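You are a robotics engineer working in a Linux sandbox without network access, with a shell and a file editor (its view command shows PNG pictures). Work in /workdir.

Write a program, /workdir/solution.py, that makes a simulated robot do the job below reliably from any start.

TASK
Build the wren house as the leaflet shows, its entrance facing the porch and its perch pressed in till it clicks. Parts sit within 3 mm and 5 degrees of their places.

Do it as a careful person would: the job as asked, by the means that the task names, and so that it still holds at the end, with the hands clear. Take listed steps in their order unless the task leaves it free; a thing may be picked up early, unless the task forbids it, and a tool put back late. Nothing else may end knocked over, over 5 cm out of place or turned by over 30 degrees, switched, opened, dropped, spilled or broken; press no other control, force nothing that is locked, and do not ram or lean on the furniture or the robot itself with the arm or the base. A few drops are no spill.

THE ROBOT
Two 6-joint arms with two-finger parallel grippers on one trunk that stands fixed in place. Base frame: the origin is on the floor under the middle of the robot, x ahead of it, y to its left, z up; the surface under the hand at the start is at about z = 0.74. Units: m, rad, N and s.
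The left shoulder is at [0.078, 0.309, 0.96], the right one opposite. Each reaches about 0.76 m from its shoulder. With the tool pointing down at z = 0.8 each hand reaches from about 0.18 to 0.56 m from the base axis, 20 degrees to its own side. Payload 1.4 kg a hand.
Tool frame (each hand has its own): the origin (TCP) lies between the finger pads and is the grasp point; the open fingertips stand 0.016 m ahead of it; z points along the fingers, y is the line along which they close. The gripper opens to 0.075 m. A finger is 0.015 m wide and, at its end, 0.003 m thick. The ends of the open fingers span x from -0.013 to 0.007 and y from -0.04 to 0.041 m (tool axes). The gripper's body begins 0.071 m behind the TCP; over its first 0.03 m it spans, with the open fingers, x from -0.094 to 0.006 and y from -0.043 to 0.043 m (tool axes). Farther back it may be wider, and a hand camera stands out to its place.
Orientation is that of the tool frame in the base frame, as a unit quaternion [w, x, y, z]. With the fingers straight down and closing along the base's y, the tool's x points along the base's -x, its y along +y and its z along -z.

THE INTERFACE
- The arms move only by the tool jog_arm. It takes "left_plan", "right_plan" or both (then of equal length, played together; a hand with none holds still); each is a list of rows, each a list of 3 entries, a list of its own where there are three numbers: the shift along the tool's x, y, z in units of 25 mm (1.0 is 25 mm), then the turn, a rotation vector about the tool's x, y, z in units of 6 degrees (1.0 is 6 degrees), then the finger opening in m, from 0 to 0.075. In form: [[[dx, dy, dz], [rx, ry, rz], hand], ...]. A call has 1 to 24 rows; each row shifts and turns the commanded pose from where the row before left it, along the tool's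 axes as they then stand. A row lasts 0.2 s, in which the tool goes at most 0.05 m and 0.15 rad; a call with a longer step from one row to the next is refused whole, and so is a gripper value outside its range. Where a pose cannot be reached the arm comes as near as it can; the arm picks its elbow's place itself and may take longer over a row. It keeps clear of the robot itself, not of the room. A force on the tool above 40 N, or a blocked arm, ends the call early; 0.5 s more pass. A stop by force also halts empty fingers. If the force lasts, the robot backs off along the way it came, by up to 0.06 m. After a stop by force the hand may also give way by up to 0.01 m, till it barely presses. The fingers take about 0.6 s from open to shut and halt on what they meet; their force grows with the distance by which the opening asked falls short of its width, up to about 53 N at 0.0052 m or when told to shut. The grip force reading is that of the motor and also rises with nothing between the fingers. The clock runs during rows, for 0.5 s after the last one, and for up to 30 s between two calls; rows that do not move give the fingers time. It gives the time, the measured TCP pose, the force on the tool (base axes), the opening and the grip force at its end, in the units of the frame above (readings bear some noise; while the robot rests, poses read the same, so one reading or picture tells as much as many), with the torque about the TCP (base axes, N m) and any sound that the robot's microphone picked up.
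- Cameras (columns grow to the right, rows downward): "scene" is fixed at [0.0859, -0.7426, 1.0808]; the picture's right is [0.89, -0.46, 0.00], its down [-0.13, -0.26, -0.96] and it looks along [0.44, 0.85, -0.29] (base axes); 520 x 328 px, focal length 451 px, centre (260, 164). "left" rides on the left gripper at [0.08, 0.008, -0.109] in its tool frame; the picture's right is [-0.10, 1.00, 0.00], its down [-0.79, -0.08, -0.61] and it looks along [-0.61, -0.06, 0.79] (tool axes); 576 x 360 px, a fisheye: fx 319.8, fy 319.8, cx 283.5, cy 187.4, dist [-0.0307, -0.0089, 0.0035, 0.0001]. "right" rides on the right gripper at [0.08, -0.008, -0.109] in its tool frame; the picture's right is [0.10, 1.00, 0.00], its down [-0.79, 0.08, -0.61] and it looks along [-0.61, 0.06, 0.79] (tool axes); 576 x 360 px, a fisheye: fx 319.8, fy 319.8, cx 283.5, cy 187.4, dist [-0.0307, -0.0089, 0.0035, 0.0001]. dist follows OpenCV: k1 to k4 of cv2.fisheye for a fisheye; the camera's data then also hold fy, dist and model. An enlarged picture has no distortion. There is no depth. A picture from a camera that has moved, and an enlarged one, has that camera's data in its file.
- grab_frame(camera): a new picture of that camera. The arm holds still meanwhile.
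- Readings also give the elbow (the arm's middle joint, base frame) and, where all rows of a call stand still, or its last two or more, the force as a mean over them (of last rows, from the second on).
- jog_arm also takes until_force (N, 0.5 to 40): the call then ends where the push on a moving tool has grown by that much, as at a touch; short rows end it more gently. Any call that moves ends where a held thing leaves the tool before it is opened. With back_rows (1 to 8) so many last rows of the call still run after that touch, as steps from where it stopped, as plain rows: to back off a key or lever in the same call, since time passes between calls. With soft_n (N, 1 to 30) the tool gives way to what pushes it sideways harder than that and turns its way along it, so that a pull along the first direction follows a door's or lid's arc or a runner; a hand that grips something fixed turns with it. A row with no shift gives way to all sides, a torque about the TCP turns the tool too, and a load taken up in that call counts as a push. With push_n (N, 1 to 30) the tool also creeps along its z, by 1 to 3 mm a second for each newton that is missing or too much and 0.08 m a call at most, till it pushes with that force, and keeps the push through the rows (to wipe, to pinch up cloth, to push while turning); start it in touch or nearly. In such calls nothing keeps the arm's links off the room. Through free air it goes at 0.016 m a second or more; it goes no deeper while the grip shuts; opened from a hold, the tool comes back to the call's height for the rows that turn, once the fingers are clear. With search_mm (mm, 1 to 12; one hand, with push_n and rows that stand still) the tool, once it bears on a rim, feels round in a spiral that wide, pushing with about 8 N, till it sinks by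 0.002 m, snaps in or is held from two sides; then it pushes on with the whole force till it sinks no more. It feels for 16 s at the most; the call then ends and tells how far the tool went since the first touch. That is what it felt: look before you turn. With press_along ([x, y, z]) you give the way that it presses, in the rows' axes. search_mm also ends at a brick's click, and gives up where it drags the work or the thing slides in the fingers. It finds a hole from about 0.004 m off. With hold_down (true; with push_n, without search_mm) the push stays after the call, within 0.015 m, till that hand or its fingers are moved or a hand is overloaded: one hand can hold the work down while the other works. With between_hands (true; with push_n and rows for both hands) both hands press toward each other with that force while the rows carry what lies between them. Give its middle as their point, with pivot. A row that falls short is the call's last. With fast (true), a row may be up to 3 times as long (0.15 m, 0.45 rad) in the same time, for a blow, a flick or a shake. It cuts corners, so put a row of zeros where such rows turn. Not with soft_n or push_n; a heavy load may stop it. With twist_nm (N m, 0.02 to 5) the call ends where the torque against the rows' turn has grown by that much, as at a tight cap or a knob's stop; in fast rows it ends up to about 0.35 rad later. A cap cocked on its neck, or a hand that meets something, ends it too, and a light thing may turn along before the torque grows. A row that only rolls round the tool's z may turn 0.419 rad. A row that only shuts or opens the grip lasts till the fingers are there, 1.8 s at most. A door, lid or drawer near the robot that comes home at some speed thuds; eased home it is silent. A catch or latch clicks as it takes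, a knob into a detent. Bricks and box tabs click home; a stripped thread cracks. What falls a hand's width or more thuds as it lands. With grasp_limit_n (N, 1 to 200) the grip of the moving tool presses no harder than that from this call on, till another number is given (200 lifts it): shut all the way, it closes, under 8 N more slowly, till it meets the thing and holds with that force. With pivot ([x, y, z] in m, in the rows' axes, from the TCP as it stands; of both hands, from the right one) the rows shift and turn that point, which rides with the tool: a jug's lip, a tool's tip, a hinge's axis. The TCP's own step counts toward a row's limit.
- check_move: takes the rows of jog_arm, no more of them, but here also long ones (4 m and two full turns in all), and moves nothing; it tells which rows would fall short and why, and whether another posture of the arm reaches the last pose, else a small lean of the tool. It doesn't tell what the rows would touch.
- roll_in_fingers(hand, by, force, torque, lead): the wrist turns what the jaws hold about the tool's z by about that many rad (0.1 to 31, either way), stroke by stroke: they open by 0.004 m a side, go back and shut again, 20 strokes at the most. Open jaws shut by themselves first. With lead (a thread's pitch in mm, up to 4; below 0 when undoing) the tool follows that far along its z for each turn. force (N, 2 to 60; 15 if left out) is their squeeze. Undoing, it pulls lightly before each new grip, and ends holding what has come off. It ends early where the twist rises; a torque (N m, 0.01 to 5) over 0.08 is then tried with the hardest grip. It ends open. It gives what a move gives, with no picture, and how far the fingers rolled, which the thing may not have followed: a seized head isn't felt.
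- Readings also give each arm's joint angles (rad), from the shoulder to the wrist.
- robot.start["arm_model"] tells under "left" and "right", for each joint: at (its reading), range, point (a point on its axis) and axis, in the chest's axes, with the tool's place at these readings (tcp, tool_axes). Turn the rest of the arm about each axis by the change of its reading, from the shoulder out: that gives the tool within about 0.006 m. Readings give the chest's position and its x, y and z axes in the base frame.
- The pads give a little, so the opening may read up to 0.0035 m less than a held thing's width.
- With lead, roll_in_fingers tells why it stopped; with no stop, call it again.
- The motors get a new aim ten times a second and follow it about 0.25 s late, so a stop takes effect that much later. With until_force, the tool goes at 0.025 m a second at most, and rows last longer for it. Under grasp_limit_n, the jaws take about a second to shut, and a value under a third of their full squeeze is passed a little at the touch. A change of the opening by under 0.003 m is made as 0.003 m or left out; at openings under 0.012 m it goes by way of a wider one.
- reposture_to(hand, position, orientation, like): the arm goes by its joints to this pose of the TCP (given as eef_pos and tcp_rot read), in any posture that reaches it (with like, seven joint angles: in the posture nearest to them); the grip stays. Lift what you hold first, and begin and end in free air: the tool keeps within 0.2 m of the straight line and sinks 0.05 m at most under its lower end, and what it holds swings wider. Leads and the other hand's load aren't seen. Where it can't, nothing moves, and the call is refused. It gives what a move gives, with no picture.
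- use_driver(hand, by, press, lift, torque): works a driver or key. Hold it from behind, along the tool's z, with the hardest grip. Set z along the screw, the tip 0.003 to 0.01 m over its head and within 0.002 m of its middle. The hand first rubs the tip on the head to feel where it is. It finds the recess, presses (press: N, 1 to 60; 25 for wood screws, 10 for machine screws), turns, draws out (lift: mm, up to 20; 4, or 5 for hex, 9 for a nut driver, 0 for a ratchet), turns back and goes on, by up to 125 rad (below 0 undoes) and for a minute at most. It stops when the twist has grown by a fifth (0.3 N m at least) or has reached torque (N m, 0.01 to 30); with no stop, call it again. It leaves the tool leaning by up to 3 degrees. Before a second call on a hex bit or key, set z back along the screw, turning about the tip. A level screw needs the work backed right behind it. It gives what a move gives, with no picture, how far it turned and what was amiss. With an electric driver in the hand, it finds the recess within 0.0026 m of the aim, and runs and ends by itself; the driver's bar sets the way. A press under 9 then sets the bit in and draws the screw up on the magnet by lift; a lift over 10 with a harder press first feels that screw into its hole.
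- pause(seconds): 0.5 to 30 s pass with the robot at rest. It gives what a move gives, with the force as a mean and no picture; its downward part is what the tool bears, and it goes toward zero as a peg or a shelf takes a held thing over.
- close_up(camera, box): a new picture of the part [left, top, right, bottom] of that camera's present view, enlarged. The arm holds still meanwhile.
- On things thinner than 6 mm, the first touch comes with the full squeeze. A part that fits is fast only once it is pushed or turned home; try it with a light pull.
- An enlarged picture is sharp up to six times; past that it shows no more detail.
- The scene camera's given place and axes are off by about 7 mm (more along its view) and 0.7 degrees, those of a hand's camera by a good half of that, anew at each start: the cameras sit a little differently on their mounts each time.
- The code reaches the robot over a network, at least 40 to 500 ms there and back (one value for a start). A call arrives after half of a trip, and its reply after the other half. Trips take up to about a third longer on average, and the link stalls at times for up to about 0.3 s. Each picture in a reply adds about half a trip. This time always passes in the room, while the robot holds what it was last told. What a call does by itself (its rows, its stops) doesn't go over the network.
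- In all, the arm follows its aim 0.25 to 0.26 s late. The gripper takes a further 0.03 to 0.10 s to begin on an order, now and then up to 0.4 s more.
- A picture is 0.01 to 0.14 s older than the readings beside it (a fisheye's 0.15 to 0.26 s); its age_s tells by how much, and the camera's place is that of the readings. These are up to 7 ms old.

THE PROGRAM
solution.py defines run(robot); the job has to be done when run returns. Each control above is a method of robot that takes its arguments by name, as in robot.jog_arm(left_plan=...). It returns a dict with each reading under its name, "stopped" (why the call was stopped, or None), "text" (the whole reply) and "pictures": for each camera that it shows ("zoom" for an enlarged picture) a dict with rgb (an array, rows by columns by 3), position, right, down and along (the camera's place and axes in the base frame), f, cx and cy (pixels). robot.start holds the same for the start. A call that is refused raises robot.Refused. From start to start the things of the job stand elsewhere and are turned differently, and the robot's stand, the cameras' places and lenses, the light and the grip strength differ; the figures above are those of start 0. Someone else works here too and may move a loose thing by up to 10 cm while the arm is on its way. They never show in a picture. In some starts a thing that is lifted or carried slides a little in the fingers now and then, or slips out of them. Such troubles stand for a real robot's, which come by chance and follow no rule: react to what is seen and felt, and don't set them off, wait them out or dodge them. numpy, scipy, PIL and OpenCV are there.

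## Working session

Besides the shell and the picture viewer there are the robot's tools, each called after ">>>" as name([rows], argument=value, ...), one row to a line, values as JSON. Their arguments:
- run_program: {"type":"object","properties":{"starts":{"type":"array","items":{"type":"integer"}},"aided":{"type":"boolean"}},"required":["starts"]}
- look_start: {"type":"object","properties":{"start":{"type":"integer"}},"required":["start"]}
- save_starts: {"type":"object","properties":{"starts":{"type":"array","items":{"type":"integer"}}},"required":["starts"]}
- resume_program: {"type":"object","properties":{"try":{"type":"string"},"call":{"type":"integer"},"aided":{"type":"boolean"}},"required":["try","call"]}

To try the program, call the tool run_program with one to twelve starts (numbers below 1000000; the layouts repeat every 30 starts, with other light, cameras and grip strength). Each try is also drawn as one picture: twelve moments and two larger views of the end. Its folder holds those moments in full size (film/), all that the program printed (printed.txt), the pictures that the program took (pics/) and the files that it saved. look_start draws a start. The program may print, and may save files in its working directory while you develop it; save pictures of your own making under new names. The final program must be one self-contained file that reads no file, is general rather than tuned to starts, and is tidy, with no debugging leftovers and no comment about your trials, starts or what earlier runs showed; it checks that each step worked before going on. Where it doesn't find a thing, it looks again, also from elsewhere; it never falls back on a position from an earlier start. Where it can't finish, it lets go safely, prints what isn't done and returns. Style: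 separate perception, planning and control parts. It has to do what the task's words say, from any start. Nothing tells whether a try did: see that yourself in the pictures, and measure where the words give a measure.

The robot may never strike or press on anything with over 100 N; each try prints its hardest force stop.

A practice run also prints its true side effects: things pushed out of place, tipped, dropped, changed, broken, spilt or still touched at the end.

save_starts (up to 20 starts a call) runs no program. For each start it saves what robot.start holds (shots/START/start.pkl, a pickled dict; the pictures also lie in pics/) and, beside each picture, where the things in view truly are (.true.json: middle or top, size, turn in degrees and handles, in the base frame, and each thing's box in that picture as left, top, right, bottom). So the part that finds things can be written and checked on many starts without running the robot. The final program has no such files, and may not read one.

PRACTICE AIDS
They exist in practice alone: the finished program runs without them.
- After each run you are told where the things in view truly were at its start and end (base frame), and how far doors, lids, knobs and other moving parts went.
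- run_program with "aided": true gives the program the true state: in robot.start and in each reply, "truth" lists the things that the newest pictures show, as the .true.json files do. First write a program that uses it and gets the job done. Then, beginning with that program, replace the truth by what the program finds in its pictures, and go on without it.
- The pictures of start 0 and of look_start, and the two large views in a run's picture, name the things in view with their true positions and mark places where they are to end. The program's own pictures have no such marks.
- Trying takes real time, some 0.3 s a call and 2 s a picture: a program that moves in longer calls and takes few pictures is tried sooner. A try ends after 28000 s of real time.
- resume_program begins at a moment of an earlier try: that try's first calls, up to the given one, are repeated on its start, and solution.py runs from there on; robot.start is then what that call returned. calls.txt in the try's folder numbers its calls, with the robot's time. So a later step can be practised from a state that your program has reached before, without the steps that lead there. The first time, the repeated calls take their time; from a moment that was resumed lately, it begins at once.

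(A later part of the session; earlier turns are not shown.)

```bash
cd /workdir/src; cat f_plan.py
```

```text
from d_scene import *

# ======================================================================================================================
# Planning: sites, grips and routes
# ======================================================================================================================

HOVER = 16.0
DETOUR = 4.0
LIFT = shift(z=22)
PARKING = {"left": shift(245, 410, 1005) @ DOWN, "right": shift(245, -410, 1005) @ DOWN}
HAND_MARKS = np.array([(0, 0, 16), (80, 0, -110), (-90, 45, -80), (-90, -45, -80)]) * MM


class Setback(Exception):
    """A step cannot be planned, or did not work out."""


class Grip:
    """A hand, its tool's pose in the frame of the thing that it takes, the width held and the opening before."""

    def __init__(self, hand, shape, turned, index):
        grips = GRIPS[shape]
        self.hand, self.tool = hand, LIKE_TURNS[shape][turned] @ grips.tools[index]
        self.width, self.opening = grips.widths[index], grips.openings[index]


def travel(A, B):
    """How far the hand's farthest point moves between tool poses."""
    return np.linalg.norm(apply(A, HAND_MARKS) - apply(B, HAND_MARKS), axis=-1).max(-1)


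def cheapest(costs):
    """The indices of the finite costs, the cheapest first."""
    order = np.argsort(costs, axis=None)[:np.isfinite(costs).sum()]
    return zip(*np.unravel_index(order, costs.shape))


def shortest_way(nodes, weights, free):
    """The shortest chain from nodes[0] to nodes[1] whose links are all free, or None. Links are tested as needed."""
    lengths, passed = np.linalg.norm((nodes[:, None] - nodes) * weights, axis=2) + 0.04, set()
    for _ in range(500):
        before, chain = dijkstra(lengths, indices=1, return_predecessors=True)[1], [0]
        if before[0] < 0:
            break
        while chain[-1] != 1:
            chain.append(before[chain[-1]])
        for link in zip(chain, chain[1:]):
            if link not in passed and not free(*nodes[list(link)]):
                lengths[link] = lengths[link[::-1]] = np.inf
                break
            passed.add(link)
        else:
            return nodes[chain]
    return None


def flat_poses(rows, height):
    """Level poses at a height in mm, from rows of x, y and heading."""
    rows = np.atleast_2d(rows)
    T = np.tile(shift(z=height), (len(rows), 1, 1))
    T[:, :3, :3], T[:, :2, 3] = spin(2, rows[:, 2]), rows[:, :2]
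    return T


def place_poses(shape, places):
    """In the floor's frame, each way for a part to sit in these places, and its pose when it hovers before them."""
    seats = np.array([place @ like for place in places for like in LIKE_TURNS[shape]])
    return seats, ASIDE.get(shape, SAME) @ seats @ drawn_out(shape, WAYS[shape][1] + HOVER)


def let_go(widths):
    """The opening that lets go of a thing of that width."""
    return np.minimum(widths + 14 * MM, 0.075)


class Planner:
    """Plans from what the scene holds. Costs grow near the joints' ends and are infinite for what cannot be done."""

    ROUTE_ROOM = 0.016

    def __init__(self, scene):
        self.scene, self.random = scene, np.random.default_rng(0)

    # ---- reach and room

    def strain(self, hand, *stages):
        margin = np.min([self.scene.margin(hand, tools) for tools in stages], axis=0)
        return np.where(margin > 3, 4 / np.maximum(margin, 3), np.inf)

    def spheres(self, hand, tools, gaps):
        links, radii = self.scene.arms[hand].spheres(self.scene.posture(hand, tools)[0])
        return np.concatenate([links[:, 2:], hand_centres(tools, gaps)], axis=1), np.r_[radii[2:], HAND_RADII]

    def room(self, hand, tools, gaps, bodies, load=None, other=None):
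        """The least distance of an arm and its load from the bodies, the furniture and the other arm's spheres."""
        bodies = bodies + FURNITURE
        centres, radii = self.spheres(hand, tools, gaps)
        least = clearance(centres, radii, bodies)
        if load is not None:
            carried = tools @ load.local
            skin = apply(carried, load.shape.skin)
            small = np.vstack([apply(T, shape.skin) for shape, T in bodies if shape not in (TRAY, LEAFLET)])
            least = np.min([least, clearance(skin, 0, bodies), clearance(apply(inv(carried), small), 0, [(load.shape, SAME)])], axis=0)
            centres, radii = np.concatenate([centres, skin], axis=1), np.r_[radii, np.zeros(skin.shape[1])]
        if other is not None:
            points, sizes = other
            near = ((centres.min(1) < points.max(0) + 0.12) & (centres.max(1) > points.min(0) - 0.12)).all(1)
            for row in np.flatnonzero(near):
                least[row] = min(least[row], (cdist(centres[row], points) - radii[:, None] - sizes).min())
        return least

    def other_arm(self, hand, tool=None):
        """The spheres of the arm that is not this hand's, as it stands or with its tool at that pose."""
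        other = OTHER[hand]
        centres, radii = self.spheres(other, (self.scene.tool(other) if tool is None else tool)[None], self.scene.gap[other])
        return centres[0], radii

    def rate(self, hand, tools, hovers, gaps, bodies, other=None):
        """The costs of working at these tool poses, coming from those, with the fingers so far open."""
        costs = self.strain(hand, tools, hovers)
        rows = np.isfinite(costs)
        gaps = np.broadcast_to(gaps, costs.shape)[rows]
        room = np.minimum(*(self.room(hand, T[rows], gaps, bodies, other=other) for T in (shift(z=1.5) @ tools, hovers)))
        costs[rows] += np.where(room > 0, 1 - np.minimum(room / 0.006, 1), np.inf)
        return costs

    # ---- ways for an arm

    def route(self, hand, goal):
        """Joint readings between which an arm can go straight, from where it is to a pose of its tool."""
        scene, load = self.scene, self.scene.load(hand)
        if scene.margin(hand, goal) < 1:
            raise Setback("the pose is out of reach")
        bodies, other = scene.bodies(load), self.other_arm(hand)
        ends = np.array([scene.q[hand], scene.angles(hand, goal)])
        end_tools = scene.tool(hand, ends)
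        end_room = self.room(hand, end_tools, scene.gap[hand], bodies, load, other)

        def clear(q):
            tools = scene.tool(hand, q)
            need = (end_room - 0.0015 + 0.12 * travel(tools[:, None], end_tools)).min(1)
            return self.room(hand, tools, scene.gap[hand], bodies, load, other) >= np.minimum(need, self.ROUTE_ROOM)

        def free(a, b):
            way = travel(*(scene.tool(hand, np.linspace(a, b, 9))[k] for k in (slice(8), slice(1, 9)))).sum()
            q = np.linspace(a, b, 3 + int(way / 0.01))
            return clear(q[::4]).all() and clear(q).all()

        if free(*ends):
            return ends
        line = scene.tool(hand, np.linspace(*ends, 5))
        for spread in (0.04, 0.08, 0.14):
            scatter = self.random.normal(size=(400, 6)) * spread * [1, 1, 1, 3, 3, 5] + [0, 0, spread, 0, 0, 0]
            tools = [shift(z=z) @ T for z in (30, 60, 100, 150) for T in line]
            tools += [pose(rot(x[3:]) @ T[:3, :3], T[:3, 3] + x[:3]) for x, T in zip(scatter, self.random.choice(line, 400))]
            q = scene.angles(hand, np.array(tools)[scene.margin(hand, np.array(tools)) > 3])
            way = shortest_way(np.vstack([ends, q[clear(q)][:70]]), [0.4, 0.35, 0.3, 0.2, 0.2, 0.1], free)
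            if way is not None:
                return way
        raise Setback("there is no free route")

    def way_out(self, hand, tool, gap, ways=None, load=None):
        """The end of the best short straight way from a tool pose in a tight spot into the open, and the room there."""
        bodies, lengths = self.scene.bodies(load), np.arange(0, 81, 4) * MM
        if ways is None:
            up, level = np.array([0, 0, 1.0]), np.cross(tool[:3, 1], (0, 0, 1))
            ways = [up, -tool[:3, 2], unit(up - tool[:3, 2]), unit(up + 2 * level), unit(up - 2 * level)]
        options = []
        for k, way in enumerate(ways):
            tools = np.array([pose(None, np.multiply(way, length)) @ tool for length in lengths])
            room = self.room(hand, tools, gap, bodies, load)
            good = (self.scene.margin(hand, tools) > 2) & ((room > min(room[0] - 0.001, 0)) | (load is not None))
            if load is None:
                room = np.minimum(room, self.room(hand, tools, 0.0, bodies))
            count = 1 + np.logical_and.accumulate(good[1:]).sum()
            options += zip((room - 0.03 * lengths - 0.0007 * k)[:count], tools, room)
        return max(options, key=lambda option: option[0])[1:]

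    def viewpoints(self, hand, point, distance):
        """Tool poses at which a hand's camera has a point before it, the handiest first."""
        scene = self.scene
        eye = scene.mounts[hand]
        aim = pose(None, -apply(eye, distance * unit((0, -0.2, 1))))
        tools = np.array([pose(None, point) @ turn("z", heading) @ DOWN @ turn("y", tilt) @ aim
                          for heading in range(0, 360, 20) for tilt in (-40, -25, -10, 5, 20)])
        load = scene.load(hand)
        bodies = scene.bodies(load)
        costs = self.strain(hand, tools) + 3 * travel(tools, scene.tool(hand))
        costs[self.room(hand, tools, scene.gap[hand], bodies, load) < self.ROUTE_ROOM] = np.inf
        chosen = []
        for k, in cheapest(costs):
            if all(travel(tools[k], T) > 0.12 for T in chosen):
                chosen.append(tools[k])
        return chosen

    # ---- taking and placing

    def free_places(self, shape):
        taken = [part.local[:3, 3] for part in self.scene.parts if part.on is self.scene.house and part.shape is shape]
        return [place for place in PLACES[shape] if not any(np.allclose(place[:3, 3], spot) for spot in taken)]

    def picking(self, hand, shape, T, bodies):
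        """For each like turn and grip, the cost of taking a part that lies at T."""
        grips = GRIPS[shape]
        tools = T @ LIKE_TURNS[shape][:, None] @ grips.tools
        return self.rate(hand, tools, LIFT @ tools, grips.openings, bodies) + grips.costs

    def placing(self, hand, part, places, tools, widths):
        """For each seat in these places and each of these grips, the cost of putting a part in."""
        house, (seats, hovers) = self.scene.where(self.scene.house), place_poses(part.shape, places)
        return self.rate(hand, house @ seats[:, None] @ tools, house @ hovers[:, None] @ tools, let_go(widths),
                         self.scene.bodies(part))

    def place_costs(self, part, place):
        """For each hand and grip, the cost of putting a part into a place."""
        grips = GRIPS[part.shape]
        return np.array([self.placing(hand, part, [place], grips.tools, grips.widths).min(0) for hand in HANDS])

    def seat(self, part, place):
        """The best seat in a place for a part as it is held, in the floor's frame, or None."""
        costs = self.placing(part.on, part, [place], inv(part.local)[None], self.scene.gap[part.on])
        return place_poses(part.shape, [place])[0][np.argmin(costs)] if np.isfinite(costs).any() else None

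    def errand(self, shape):
        """The loose part of that shape to take next, its place, and a grip: one that can put it in, if there is
        one, else one that can lay it down for such a grip."""
        scene, grips, places = self.scene, GRIPS[shape], self.free_places(shape)
        loose = [part for part in scene.parts if part.shape is shape and part.on is not scene.house and not part.missing]
        takes = [np.array([self.picking(hand, shape, scene.where(part), scene.bodies(part)) for hand in HANDS]) for part in loose]
        puts = [self.place_costs(loose[0], place) for place in places]
        table = np.array([[min((take + put[:, None]).min(), take.min() + put.min() + DETOUR, 99) for put in puts] for take in takes])
        order = min(permutations(range(len(places)), len(loose)), key=lambda order: table[range(len(loose)), order].sum())
        k = np.argmin(table[range(len(loose)), order])
        part, place, take, put = loose[k], places[order[k]], takes[k], puts[order[k]]
        for direct, costs in ((True, take + put[:, None]), (False, take)):
            for arm, turned, index in list(cheapest(costs))[:25]:
                grip = Grip(HANDS[arm], shape, turned, index)
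                if (self.way_out(grip.hand, scene.where(part) @ grip.tool, grip.opening)[1] > 0.005
                        and (direct or self.stopover(part, put, grip.hand, grips.tools[index], grip.width) is not None)):
                    return part, place, grip
        raise Setback(f"no grip on the {shape.name} leads to its place")

    def open_spots(self, shape, rest, margin, bodies, step, degrees):
        """Poses in which a shape would lie, as rest does, on the bench or the tray with a margin all round."""
        scene = self.scene
        corners = np.vstack([apply(scene.where(thing), np.vstack(thing.shape.corners)) for thing in (scene.rack, scene.tray)])
        lo, hi = corners.min(0), corners.max(0)
        grid = np.mgrid[lo[0]:hi[0]:step, lo[1]:hi[1]:step, 0:6.28:np.radians(degrees)].reshape(3, -1).T
        spots = flat_poses(grid, 0) @ rest
        spots[:, 2, 3] += [(BENCH if shape is FLOOR else scene.support(p)) * MM for p in spots[:, :3, 3]]
        edges = ConvexHull(corners[:, :2]).equations
        skin = apply(spots, shape.skin[::2])
        inside = (skin[..., :2] @ edges[:, :2].T + edges[:, 2]).max((1, 2)) < (0.03 if shape is FLOOR else -margin)
        spots, skin = spots[inside], skin[inside]
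        if shape is not FLOOR:
            rim = clearance(skin, 0, [body for body in bodies if body[0] is BORDER], margin) >= margin / 2
            spots, skin, bodies = spots[rim], skin[rim], [body for body in bodies if body[0] not in (TRAY, BORDER)]
        return spots[clearance(skin, 0, bodies, margin) >= margin]

    def stopover(self, part, put, hand, tool, width):
        """Where a part that a hand holds so is best laid down to be taken anew, given its place_costs; or None."""
        shape, grips, bodies = part.shape, GRIPS[part.shape], self.scene.bodies(part)
        rest, likes = RESTS[shape][1 if shape in (PLAIN, ENTRANCE, WALL) else 0], LIKE_TURNS[shape]
        spots = self.open_spots(shape, rest, 0.025, bodies, 0.035, 30)

        def strains(arm, tools, gaps):
            tools = likes[:, None] @ tools
            low = (hand_centres((rest @ tools).reshape(-1, 4, 4), np.tile(gaps, len(likes)))[..., 2] - HAND_RADII).min(1)
            above = low.reshape(tools.shape[:2]) > -0.001
            costs = np.full((len(spots),) + above.shape, np.inf)
            costs[:, above] = self.strain(arm, spots[:, None] @ tools[above], LIFT @ spots[:, None] @ tools[above])
            return costs

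        put = dict(zip(HANDS, put))
        onward = np.min([(strains(arm, grips.tools, grips.openings) + grips.costs + put[arm]).min((1, 2)) for arm in HANDS], axis=0)
        onward += 2 * np.linalg.norm(spots[:, :3, 3] - self.scene.where(part)[:3, 3], axis=1)
        for k, turned in list(cheapest(strains(hand, tool[None], [let_go(width)])[..., 0] + onward[:, None]))[:30]:
            T = spots[k] @ likes[turned]
            if (np.isfinite(self.rate(hand, (T @ tool)[None], (LIFT @ T @ tool)[None], let_go(width), bodies)).all()
                    and any(np.isfinite(self.picking(arm, shape, spots[k], bodies) + put[arm]).any() for arm in HANDS)):
                return T
        return None

    def backing_costs(self, hand, house, bodies, other=None):
        tools, hovers = (house @ shift(y=back) @ BACKINGS for back in (5, 25))
        return self.rate(OTHER[hand], tools, hovers, 0.0, bodies, other) + 1 + BACKINGS[:, 1, 2]

    def backing(self, hand, tool):
        """In the floor's frame, the best pose for the other hand to back the house while this one is at tool."""
        costs = self.backing_costs(hand, self.scene.where(self.scene.house), self.scene.bodies(), self.other_arm(OTHER[hand], tool))
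        if not np.isfinite(costs).any():
            raise Setback("the other hand cannot back the house")
        return BACKINGS[np.argmin(costs)]

    # ---- the house's site

    def site_costs(self, sites):
        """For each pose of the floor, the cost of all the steps that are left."""
        scene, total = self.scene, np.zeros(len(sites))
        fixed = [(LEAFLET, scene.where(scene.leaflet))] * (scene.leaflet.local is not None) + FURNITURE[:1]

        def strains(hand, tools, hovers):
            costs = self.strain(hand, sites[:, None] @ tools, sites[:, None] @ hovers)
            rows = np.isfinite(costs)
            marks = apply((sites[:, None] @ tools)[rows], np.array([(82, 0, -112), (-44, 0, -166), (-75, 0, -83)]) * MM)
            costs[rows] += np.where(clearance(marks, np.array([28, 50, 48]) * MM, fixed) > 0, 0, np.inf)
            return costs

        for shape in PLACES:
            grips, later = GRIPS[shape], LEAFLET_ORDER[LEAFLET_ORDER.index(shape):]
            loose = [part for part in scene.parts if part.shape is shape and part.on is not scene.house]
            gone = [part for part in scene.parts if part.shape not in later]
            takes = {hand: [np.zeros(len(grips.costs)) if part.missing else
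                            self.picking(hand, shape, scene.where(part), scene.bodies(part, scene.house, *gone)).min(0)
                            for part in loose] for hand in HANDS}
            table = []
            for place in self.free_places(shape):
                tools, hovers = ((T[:, None] @ grips.tools).reshape(-1, 4, 4) for T in place_poses(shape, [place]))
                index = np.arange(len(tools)) % len(grips.tools)
                built = [body for body in finished_house(*later[later.count(shape):]) if body[1] is not place]
                keep = clearance(hand_centres(tools, let_go(grips.widths[index])), HAND_RADII, built) > 0
                keep &= (hand_centres(tools, 0.0)[..., 2] - HAND_RADII).min(1) > -0.018
                row = []
                for hand in HANDS:
                    put = strains(hand, tools[keep], hovers[keep])
                    if shape is PERCH:
                        rows = np.isfinite(put).any(1)
                        put[rows] += self.backing_costs(hand, sites[rows, None], scene.bodies(scene.house, *gone)).min(1, keepdims=True)
                    detour = np.inf if shape in (PLAIN, ENTRANCE, WALL) else DETOUR + grips.costs
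                    row.append([(put + np.minimum(take, detour)[index[keep]]).min(1) for take in takes[hand]])
                table.append(np.min(row, axis=0))
            if table:
                total += np.min([sum(costs[k] for costs, k in zip(table, order)) for order in permutations(range(len(loose)))], axis=0)
        return total

    def sites(self):
        """Poses for the floor from which the house can be built, the best first; None stands for staying put."""
        scene = self.scene
        now, bodies = scene.where(scene.house), scene.bodies(scene.house)
        sites = self.open_spots(FLOOR, RESTS[FLOOR][0], 0.018, bodies, 0.025, 15)
        sites = sites[clearance(apply(sites, (0, 0, 0.1))[:, :1], 0.12, FURNITURE[:1]) > 0]
        moves = [0.6 + apart(now, site)[0] / 400 + apart(now, site)[1] / 300 for site in sites]
        costs = self.site_costs(np.concatenate([now[None], sites])) + np.r_[0, moves]
        return [sites[k - 1] if k else None for k, in cheapest(costs)]

    def slide(self, site):
        """A grip on the floor, and poses along which it slides the floor toward a site: all the way, if one can."""
        scene = self.scene
        now, bodies, grips = scene.where(scene.house), scene.bodies(scene.house), GRIPS[FLOOR]
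        start, change = np.r_[now[:2, 3], np.arctan2(now[1, 0], now[0, 0])], rotvec(inv(now) @ site)[2]
        ends = np.array([start, np.r_[site[:2, 3], start[2] + change]])

        def room(rows):
            return clearance(apply(flat_poses(rows, BENCH + 18), FLOOR.skin), 0, bodies)

        def steps(a, b):
            return np.linspace(a, b, 2 + int(np.linalg.norm((b - a) * [1, 1, 0.12]) / 0.008))

        def free(a, b):
            rows = steps(a, b)
            return (room(rows) >= np.minimum(0.01, room(start) - 0.001 + 0.1 * np.linalg.norm((rows - start) * [1, 1, 0.1], axis=1))).all()

        rows = start + self.random.random((300, 1)) * (ends[1] - start) + self.random.normal(size=(300, 3)) * [0.03, 0.04, 0.3]
        way = shortest_way(np.vstack([ends, rows[room(rows) > 0.012][:60]]), [1, 1, 0.1], free)
        if way is None:
            raise Setback("there is no free way for the floor")
        path = flat_poses(np.vstack([steps(a, b)[1:] for a, b in zip(way, way[1:])]), BENCH + 18)
        options = []
        for hand in HANDS:
            standing = [body for body in scene.bodies() if body[0] is not FLOOR]
            take = self.picking(hand, FLOOR, now, standing)[0]
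            tools = path[:, None] @ grips.tools
            along = np.maximum.accumulate(self.rate(hand, tools, LIFT @ tools, grips.openings, bodies))
            for index in np.flatnonzero(np.isfinite(take + along[0])):
                count = np.isfinite(along[:, index]).sum()
                options.append((-count, take[index] + along[count - 1, index], hand, index))
        if not options:
            raise Setback("no hand can take the floor")
        count, _, hand, index = min(options)
        return Grip(hand, FLOOR, 0, index), path[:-count]
```

```bash
cd /workdir/src; cat a_geometry.py b_parts.py
```

```text
from itertools import permutations

import cv2
import numpy as np
from scipy.ndimage import gaussian_filter1d
from scipy.sparse.csgraph import dijkstra
from scipy.spatial import ConvexHull
from scipy.spatial.distance import cdist
from scipy.spatial.transform import Rotation

# ======================================================================================================================
# Geometry. Poses are 4 x 4 matrices in metres; a twist is a shift followed by a rotation vector.
# ======================================================================================================================

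MM = 0.001
HANDS = ("left", "right")
OTHER = {"left": "right", "right": "left"}
SAME = np.eye(4)


def unit(v):
    v = np.asarray(v, float)
    return v / np.linalg.norm(v, axis=-1, keepdims=True)


def pose(R=None, p=None):
    T = np.eye(4)
    if R is not None:
        T[:3, :3] = R
    if p is not None:
        T[:3, 3] = p
    return T


def shift(x=0.0, y=0.0, z=0.0):
    """A shift, given in mm."""
    return pose(None, (x * MM, y * MM, z * MM))


def turn(axis, degrees):
    return pose(spin("xyz".index(axis), np.radians(degrees)))


def spin(axis, angles):
    """Rotation matrices about the axis 0, 1 or 2, for an angle or an array of them."""
    c, s = np.cos(angles), np.sin(angles)
    i, j = (axis + 1) % 3, (axis + 2) % 3
    R = np.zeros(np.shape(angles) + (3, 3))
    R[..., axis, axis], R[..., i, i], R[..., j, j], R[..., j, i], R[..., i, j] = 1, c, c, s, -s
    return R


def rot(v):
    """The rotation matrix of a rotation vector."""
    angle = float(np.sqrt(v[0] * v[0] + v[1] * v[1] + v[2] * v[2]))
    if angle < 1e-12:
        return np.eye(3)
    x, y, z = v[0] / angle, v[1] / angle, v[2] / angle
    K = np.array([[0, -z, y], [z, 0, -x], [-y, x, 0]])
    return np.eye(3) + np.sin(angle) * K + (1 - np.cos(angle)) * K @ K


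def rotvec(R):
    w = np.array([R[2, 1] - R[1, 2], R[0, 2] - R[2, 0], R[1, 0] - R[0, 1]]) / 2
    s, c = np.linalg.norm(w), (R[0, 0] + R[1, 1] + R[2, 2] - 1) / 2
    if c < -0.95:
        return Rotation.from_matrix(R[:3, :3]).as_rotvec()
    return w if s < 1e-9 else w * np.arctan2(s, c) / s


def twist(x):
    return pose(rot(x[3:]), x[:3])


def twist_of(T):
    return np.r_[T[:3, 3], rotvec(T)]


def inv(T):
    return np.linalg.inv(T)


def apply(T, points):
    return np.asarray(points, float) @ np.swapaxes(T[..., :3, :3], -1, -2) + (T[:3, 3] if T.ndim == 2 else T[..., None, :3, 3])


def apart(A, B):
    """How many mm and degrees lie between two poses."""
    x = twist_of(inv(A) @ B)
    return np.linalg.norm(x[:3]) / MM, np.degrees(np.linalg.norm(x[3:]))


def between(A, B, count):
    """So many poses along the straight way from A to B, the last of them B."""
    x = twist_of(inv(A) @ B)
    return np.array([A @ twist(x * k / count) for k in range(1, count + 1)])


def doubt(mm, degrees):
    """The covariance of a pose that is known to so many mm and degrees (one figure, or one for each axis)."""
    return np.diag(np.r_[np.broadcast_to(mm, 3) * MM, np.radians(np.broadcast_to(degrees, 3))] ** 2.0)


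def carry_over(T):
    """The matrix that turns a small twist of a frame into the twist of the frame at T in it."""
    R, p = T[:3, :3].T, T[:3, 3]
    return np.block([[R, R @ np.cross(np.eye(3), p).T], [np.zeros((3, 3)), R]])


DOWN = turn("y", 180)
from a_geometry import *

# ======================================================================================================================
# Models of the kit and of the hand, drawn in mm
# ======================================================================================================================

COLOURS = ["orange", "red", "cream", "teal", "wood", "grey"]
SHARP, SMOOTH, RIM = 0, 1, 2


def rect(x0, x1, y0, y1):
    return [(x0, y0), (x1, y0), (x1, y1), (x0, y1)]


class Shape:
    """A thing as convex solids, which hide and collide, and as points along its edges, which are seen."""

    def __init__(self, name, colour):
        self.name, self.main_colour = name, colour
        self.solids, self.corners, self._rows = [], [], []

    def solid(self, points):
        points = np.asarray(points, float) * MM
        self.solids.append(np.unique(np.round(ConvexHull(points).equations, 6), axis=0))
        self.corners.append(points)

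    def box(self, x0, x1, y0, y1, z0, z1):
        self.solid([(x, y, z) for x, y in rect(x0, x1, y0, y1) for z in (z0, z1)])
        return self

    def edge(self, a, b, n1, n2, colour=None, kind=SHARP, spacing=3.0):
        """The edge from a to b between the faces with the normals n1 and n2."""
        a, b = np.asarray(a, float), np.asarray(b, float)
        length = np.linalg.norm(b - a)
        count = max(1, round(length / spacing))
        for s in (np.arange(count) + 0.5) / count:
            self._rows.append(np.r_[(a + s * (b - a)) * MM, (b - a) / length, n1, n2, kind,
                                    COLOURS.index(colour or self.main_colour)])

    def prism(self, outline, lo, hi, axes, colour=None, skip=(), spacing=3.0):
        """outline runs anticlockwise in axes[0:2] and is drawn out along axes[2]. Faces in skip get no edges."""
        order = ["xyz".index(c) for c in axes]

        def at(u, v, w):
            p = np.zeros(3)
            p[order] = u, v, w
            return p

        self.solid([at(u, v, w) for u, v in outline for w in (lo, hi)])
        sides = list(zip(outline, outline[1:] + outline[:1]))
        normals = [unit(at(b[1] - a[1], a[0] - b[0], 0)) for a, b in sides]
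        for i, (a, b) in enumerate(sides):
            following = (i + 1) % len(sides)
            for name, w, sign in (("lo", lo, -1), ("hi", hi, 1)):
                if i not in skip and name not in skip:
                    self.edge(at(*a, w), at(*b, w), normals[i], at(0, 0, sign), colour, spacing=spacing)
            if i not in skip and following not in skip:
                self.edge(at(*b, lo), at(*b, hi), normals[i], normals[following], colour, spacing=0.4 * spacing)
        return self

    def rod(self, start, axis, profile, colour=None, spacing=1.5, sides=16):
        """A convex body of revolution; profile lists (distance along the axis, radius)."""
        axis = unit(axis)
        u = unit(np.cross(axis, [0, 1, 0] if abs(axis[1]) < 0.7 else [1, 0, 0]))
        v = np.cross(axis, u)

        def radial(k):
            return np.cos(2 * np.pi * k / sides) * u + np.sin(2 * np.pi * k / sides) * v

        def at(i, k):
            return np.asarray(start, float) + profile[i][0] * axis + profile[i][1] * radial(k)

        def face(i, k):
            if i < 0 or i >= len(profile) - 1:
                return -axis if i < 0 else axis
            (s0, r0), (s1, r1) = profile[i], profile[i + 1]
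            return unit((s1 - s0) * radial(k + 0.5) + (r0 - r1) * axis)

        self.solid([at(i, k) for i in range(len(profile)) for k in range(0, sides, 2)])
        for k in range(sides):
            for i in range(len(profile)):
                self.edge(at(i, k), at(i, k + 1), face(i - 1, k), face(i, k), colour, SMOOTH, spacing)
                if i + 1 < len(profile):
                    self.edge(at(i, k), at(i + 1, k), face(i, k - 1), face(i, k), colour, SMOOTH, spacing)
        return self

    def opening(self, loop, normal, spacing=2.0):
        """The rim of a slot in the face with this normal."""
        loop = np.asarray(loop, float)
        for a, b in zip(loop, np.roll(loop, -1, axis=0)):
            wall = unit(np.cross(normal, b - a))
            self.edge(a, b, normal, wall * np.sign(wall @ (loop.mean(0) - a)), None, RIM, spacing)

    def hole(self, centre, normal, radius, sides=16):
        u = unit(np.cross(normal, [1, 0, 0]))
        a = 2 * np.pi * np.arange(sides)[:, None] / sides
        ring = np.cos(a) * u + np.sin(a) * np.cross(normal, u)
        self.opening(centre + radius / np.cos(np.pi / sides) * ring, normal, 3.0)

    def done(self):
        rows = np.array(self._rows).reshape(-1, 14)
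        self.points, self.along, self.n1, self.n2 = (rows[:, i:i + 3] for i in (0, 3, 6, 9))
        self.kind, self.colour = rows[:, 12].astype(int), rows[:, 13].astype(int)
        every = np.vstack(self.corners)
        self.lo, self.hi = every.min(0), every.max(0)
        self.middle = (self.lo + self.hi) / 2
        self.radius = np.linalg.norm(every - self.middle, axis=1).max()
        self.skin = self.points[np.unique(np.round(self.points / (9 * MM)), axis=0, return_index=True)[1]]
        return self


SLOPE = 35.0
SLOPE_PEG = np.array([36.0, 95 + 19 * np.tan(np.radians(SLOPE))])
RIDGE = 95 + 43 * np.tan(np.radians(SLOPE))
TAB = 14.0
PERCH_HEIGHT = 36.0


def floor_shape():
    """The origin is on top, amid the four slots; the porch lies toward -y."""
    shape = Shape("floor", "orange").prism(rect(-75, 75, -100, 70), -18, 0, "xyz")
    for side in (-50, 50):
        shape.opening([(x, side + y, 0) for x, y in rect(-28.5, 28.5, -5.5, 5.5)], (0, 0, 1))
        shape.opening([(side + x, y, 0) for x, y in rect(-5.5, 5.5, -20.5, 20.5)], (0, 0, 1))
    return shape.done()


def add_tab(shape, half):
    shape.prism([(1.5 - half, -TAB), (half - 1.5, -TAB), (half, 1.5 - TAB), (half, 0), (-half, 0), (-half, 1.5 - TAB)],
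                -5, 5, "xzy", "wood", skip=(3,))


def gable_shape(entrance):
    """The origin is amid the lower edge; the entrance's ring faces -y."""
    shape = Shape("entrance gable" if entrance else "plain gable", "red")
    shape.prism([(-55, 0), (55, 0), (55, 95), (12, RIDGE), (-12, RIDGE), (-55, 95)], -5, 5, "xzy")
    add_tab(shape, 28)
    shape.rod((0, 0, RIDGE), (0, 0, 1), [(0, 3), (13, 3), (14, 2)], "wood")
    for side in (-1, 1):
        normal = (side * np.sin(np.radians(SLOPE)), 0, np.cos(np.radians(SLOPE)))
        shape.rod((side * SLOPE_PEG[0], 0, SLOPE_PEG[1]), normal, [(0, 3), (11, 3), (12, 2)], "wood")
    if entrance:
        shape.hole(np.array([0, -5, PERCH_HEIGHT]), (0, -1, 0), 3.7)
        shape.solid([(21 * np.cos(a), y, 75 + 21 * np.sin(a)) for a in np.arange(8) * np.pi / 4 for y in (-7, -5)])
    return shape.done()


def wall_shape():
    shape = Shape("wall", "cream").prism(rect(-44, 44, 0, 91), -5, 5, "xzy")
    add_tab(shape, 20)
    return shape.done()


def panel_shape():
    """The origin is amid the underside; +x runs up the roof."""
    shape = Shape("roof panel", "teal").prism(rect(-39, 39, -76, 76), 0, 8, "xyz")
    shape.prism(rect(-39, 21, -7, 7), 8, 20, "xyz", skip=("lo",), spacing=2)
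    for y in (-50, 50):
        shape.hole(np.array([11, y, 8]), (0, 0, 1), 3.8)
    return shape.done()


def beam_shape():
    shape = Shape("ridge beam", "orange").prism(rect(-23, 23, -80, 80), 10, 18, "xyz")
    shape.prism(rect(-9.5, 9.5, -79.5, 79.5), 0, 10, "xyz", skip=("hi",))
    for y in (-50, 50):
        shape.hole(np.array([0, y, 18]), (0, 0, 1), 3.85)
    return shape.done()


def perch_shape():
    """The origin is at the shoulder; the thin tip points along +x."""
    shape = Shape("perch", "wood").rod((0, 0, 0), (1, 0, 0), [(-36, 4.8), (-35.5, 5.6), (-34.3, 6), (0, 6)], spacing=1.0)
    return shape.rod((0, 0, 0), (1, 0, 0), [(0, 3.6), (7.5, 3.6), (9, 2.4)], spacing=0.7).done()


def tray_shape():
    """The origin is on top, amid the mat, whose edges are the ones looked for."""
    shape, corners = Shape("tray", "grey").box(-125, 125, -150, 150, -9, 0), [(x, y, 0) for x, y in rect(-120, 120, -145, 145)]
    for a, b in zip(corners, corners[1:] + corners[:1]):
        shape.edge(a, b, (0, 0, 1), unit(np.add(a, b) - (0, 0, 9999)), spacing=6)
    return shape.done()


# A finger, from its tip to its root: z, the x of its back edge, and its thickness. Its front edge is at x = 6.
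FINGER = np.array([(16, -5, 2.5), (12, -8.5, 3.1), (-8, -26.5, 6.6), (-14, -32, 7.9), (-25, -42, 12.3),
                   (-38, -61, 17.5), (-52, -82, 24.5), (-62, -95, 24.5)])


def hand_shape(gap):
    """The hand as its own camera sees it, in the tool's frame."""
    shape = Shape("hand", "grey").box(-94, 8, -50, 50, -101, -60)
    for side in (-1, 1):
        def at(x, thickness, z):
            return x, side * (gap / MM / 2 + thickness), z

        shape.solid([at(x, t, z) for z, back, thick in FINGER for x in (back, 6) for t in (0, thick)])
        shape.edge(at(6, 2.92, 13), at(5.97, 6.64, -8), (1, 0, 0), (0, side, 3), spacing=1)
        shape.edge(at(6.46, 7.88, -14), at(6.85, 17.49, -38), (1, 0, 0), (0, side, 3), spacing=1)
        shape.edge(at(6, 0.7, 15.7), at(6, 1.9, 15.7), (1, 0, 0), (0, 0, 1), spacing=0.15)
    return shape.done()


FLOOR, PLAIN, ENTRANCE, WALL = floor_shape(), gable_shape(False), gable_shape(True), wall_shape()
PANEL, BEAM, PERCH = panel_shape(), beam_shape(), perch_shape()
BLOCK = Shape("perch block", "wood").prism(rect(-20, 20, -20, 20), 0, 14, "xyz", spacing=2).done()
TRAY = tray_shape()
BORDER = Shape("tray's border", "wood").box(-127, 127, 143, 152, -9, 0).box(-127, 127, -152, -143, -9, 0)
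BORDER.box(118, 127, -152, 152, -9, 0).box(-127, -118, -152, 152, -9, 0).done()
RACK = Shape("rack", "wood").prism(rect(-60, 60, -130, 130), -16, 0, "xyz", spacing=8).box(-100, 100, -150, 150, -25, -16).done()
LEAFLET = Shape("leaflet", "grey").prism([(0, 0), (3, 0), (155, 264), (152, 265)], -210, 210, "yzx", spacing=10).done()
STAND = Shape("stand", "grey").box(-80, 160, -490, 490, 835, 892).box(-70, 15, -45, 45, 890, 1600).done()

BENCH, TRAY_TOP = 740.0, 749.0
FURNITURE = [(STAND, SAME), (Shape("bench", "grey").box(100, 1200, -1000, 1000, 600, BENCH).done(), SAME)]

# Where the boards stand in the rack, and the perch's block on the tray
RACK_SLOTS = [(WALL, shift(0, -105)), (WALL, shift(0, -35)), (ENTRANCE, shift(0, 40)), (PLAIN, shift(0, 110))]
BLOCK_SPOT = shift(80, -105)

# How things lie on a level surface at z = 0; the first is the usual one
RESTS = {FLOOR: [shift(z=18)], PANEL: [SAME], BEAM: [SAME], PERCH: [shift(z=6), shift(z=14) @ turn("y", 90)],
         RACK: [shift(z=25)], TRAY: [shift(z=9)], LEAFLET: [SAME]}
RESTS.update({board: [SAME, shift(z=5) @ turn("x", 90), shift(z=5) @ turn("x", -90)] for board in (PLAIN, ENTRANCE, WALL)})

# Where the parts go, in the floor's frame
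PLACES = {
    PLAIN: [shift(0, 50, 0)],
    WALL: [shift(x, 0, 0) @ turn("z", 90) for x in (-50, 50)],
    ENTRANCE: [shift(0, -50, 0)],
    PANEL: [turn("z", a) @ shift(-SLOPE_PEG[0], 0, SLOPE_PEG[1]) @ turn("y", -SLOPE) @ shift(-11) for a in (0, 180)],
    BEAM: [shift(0, 0, RIDGE)],
    PERCH: [shift(0, -55, PERCH_HEIGHT) @ turn("z", 90)],
}
LEAFLET_ORDER = [PLAIN, WALL, WALL, ENTRANCE, PANEL, PANEL, BEAM, PERCH]

# The turns after which a part looks and fits as before
HALF_TURN = np.array([SAME, turn("z", 180)])
LIKE_TURNS = {FLOOR: SAME[None], PLAIN: HALF_TURN, ENTRANCE: SAME[None], WALL: HALF_TURN, PANEL: SAME[None],
              BEAM: HALF_TURN, PERCH: np.array([turn("x", a) for a in range(0, 360, 15)])}

# The way in which a part goes into its place, in its own frame; how many mm of it are guided; the points that lead
WAYS = {PLAIN: ((0, 0, -1), TAB, [(-28, 0, -TAB), (28, 0, -TAB)]), WALL: ((0, 0, -1), TAB, [(-20, 0, -TAB), (20, 0, -TAB)]),
        PANEL: ((0, 0, -1), 12.0, [(11, -50, 0), (11, 50, 0)]), BEAM: ((0, 0, -1), 14.0, [(0, -50, 0), (0, 50, 0)]),
        PERCH: ((1, 0, 0), 9.0, [(9, 0, 0)])}
WAYS[ENTRANCE] = WAYS[PLAIN]

# Boards that go in close beside others come down this much nearer to the porch
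ASIDE = {WALL: shift(y=-9), ENTRANCE: shift(y=-9)}


def drawn_out(shape, mm):
    """The pose of a part that is drawn so many mm out of its place, in the frame of that place."""
    return shift(*-mm * np.array(WAYS[shape][0]))
```

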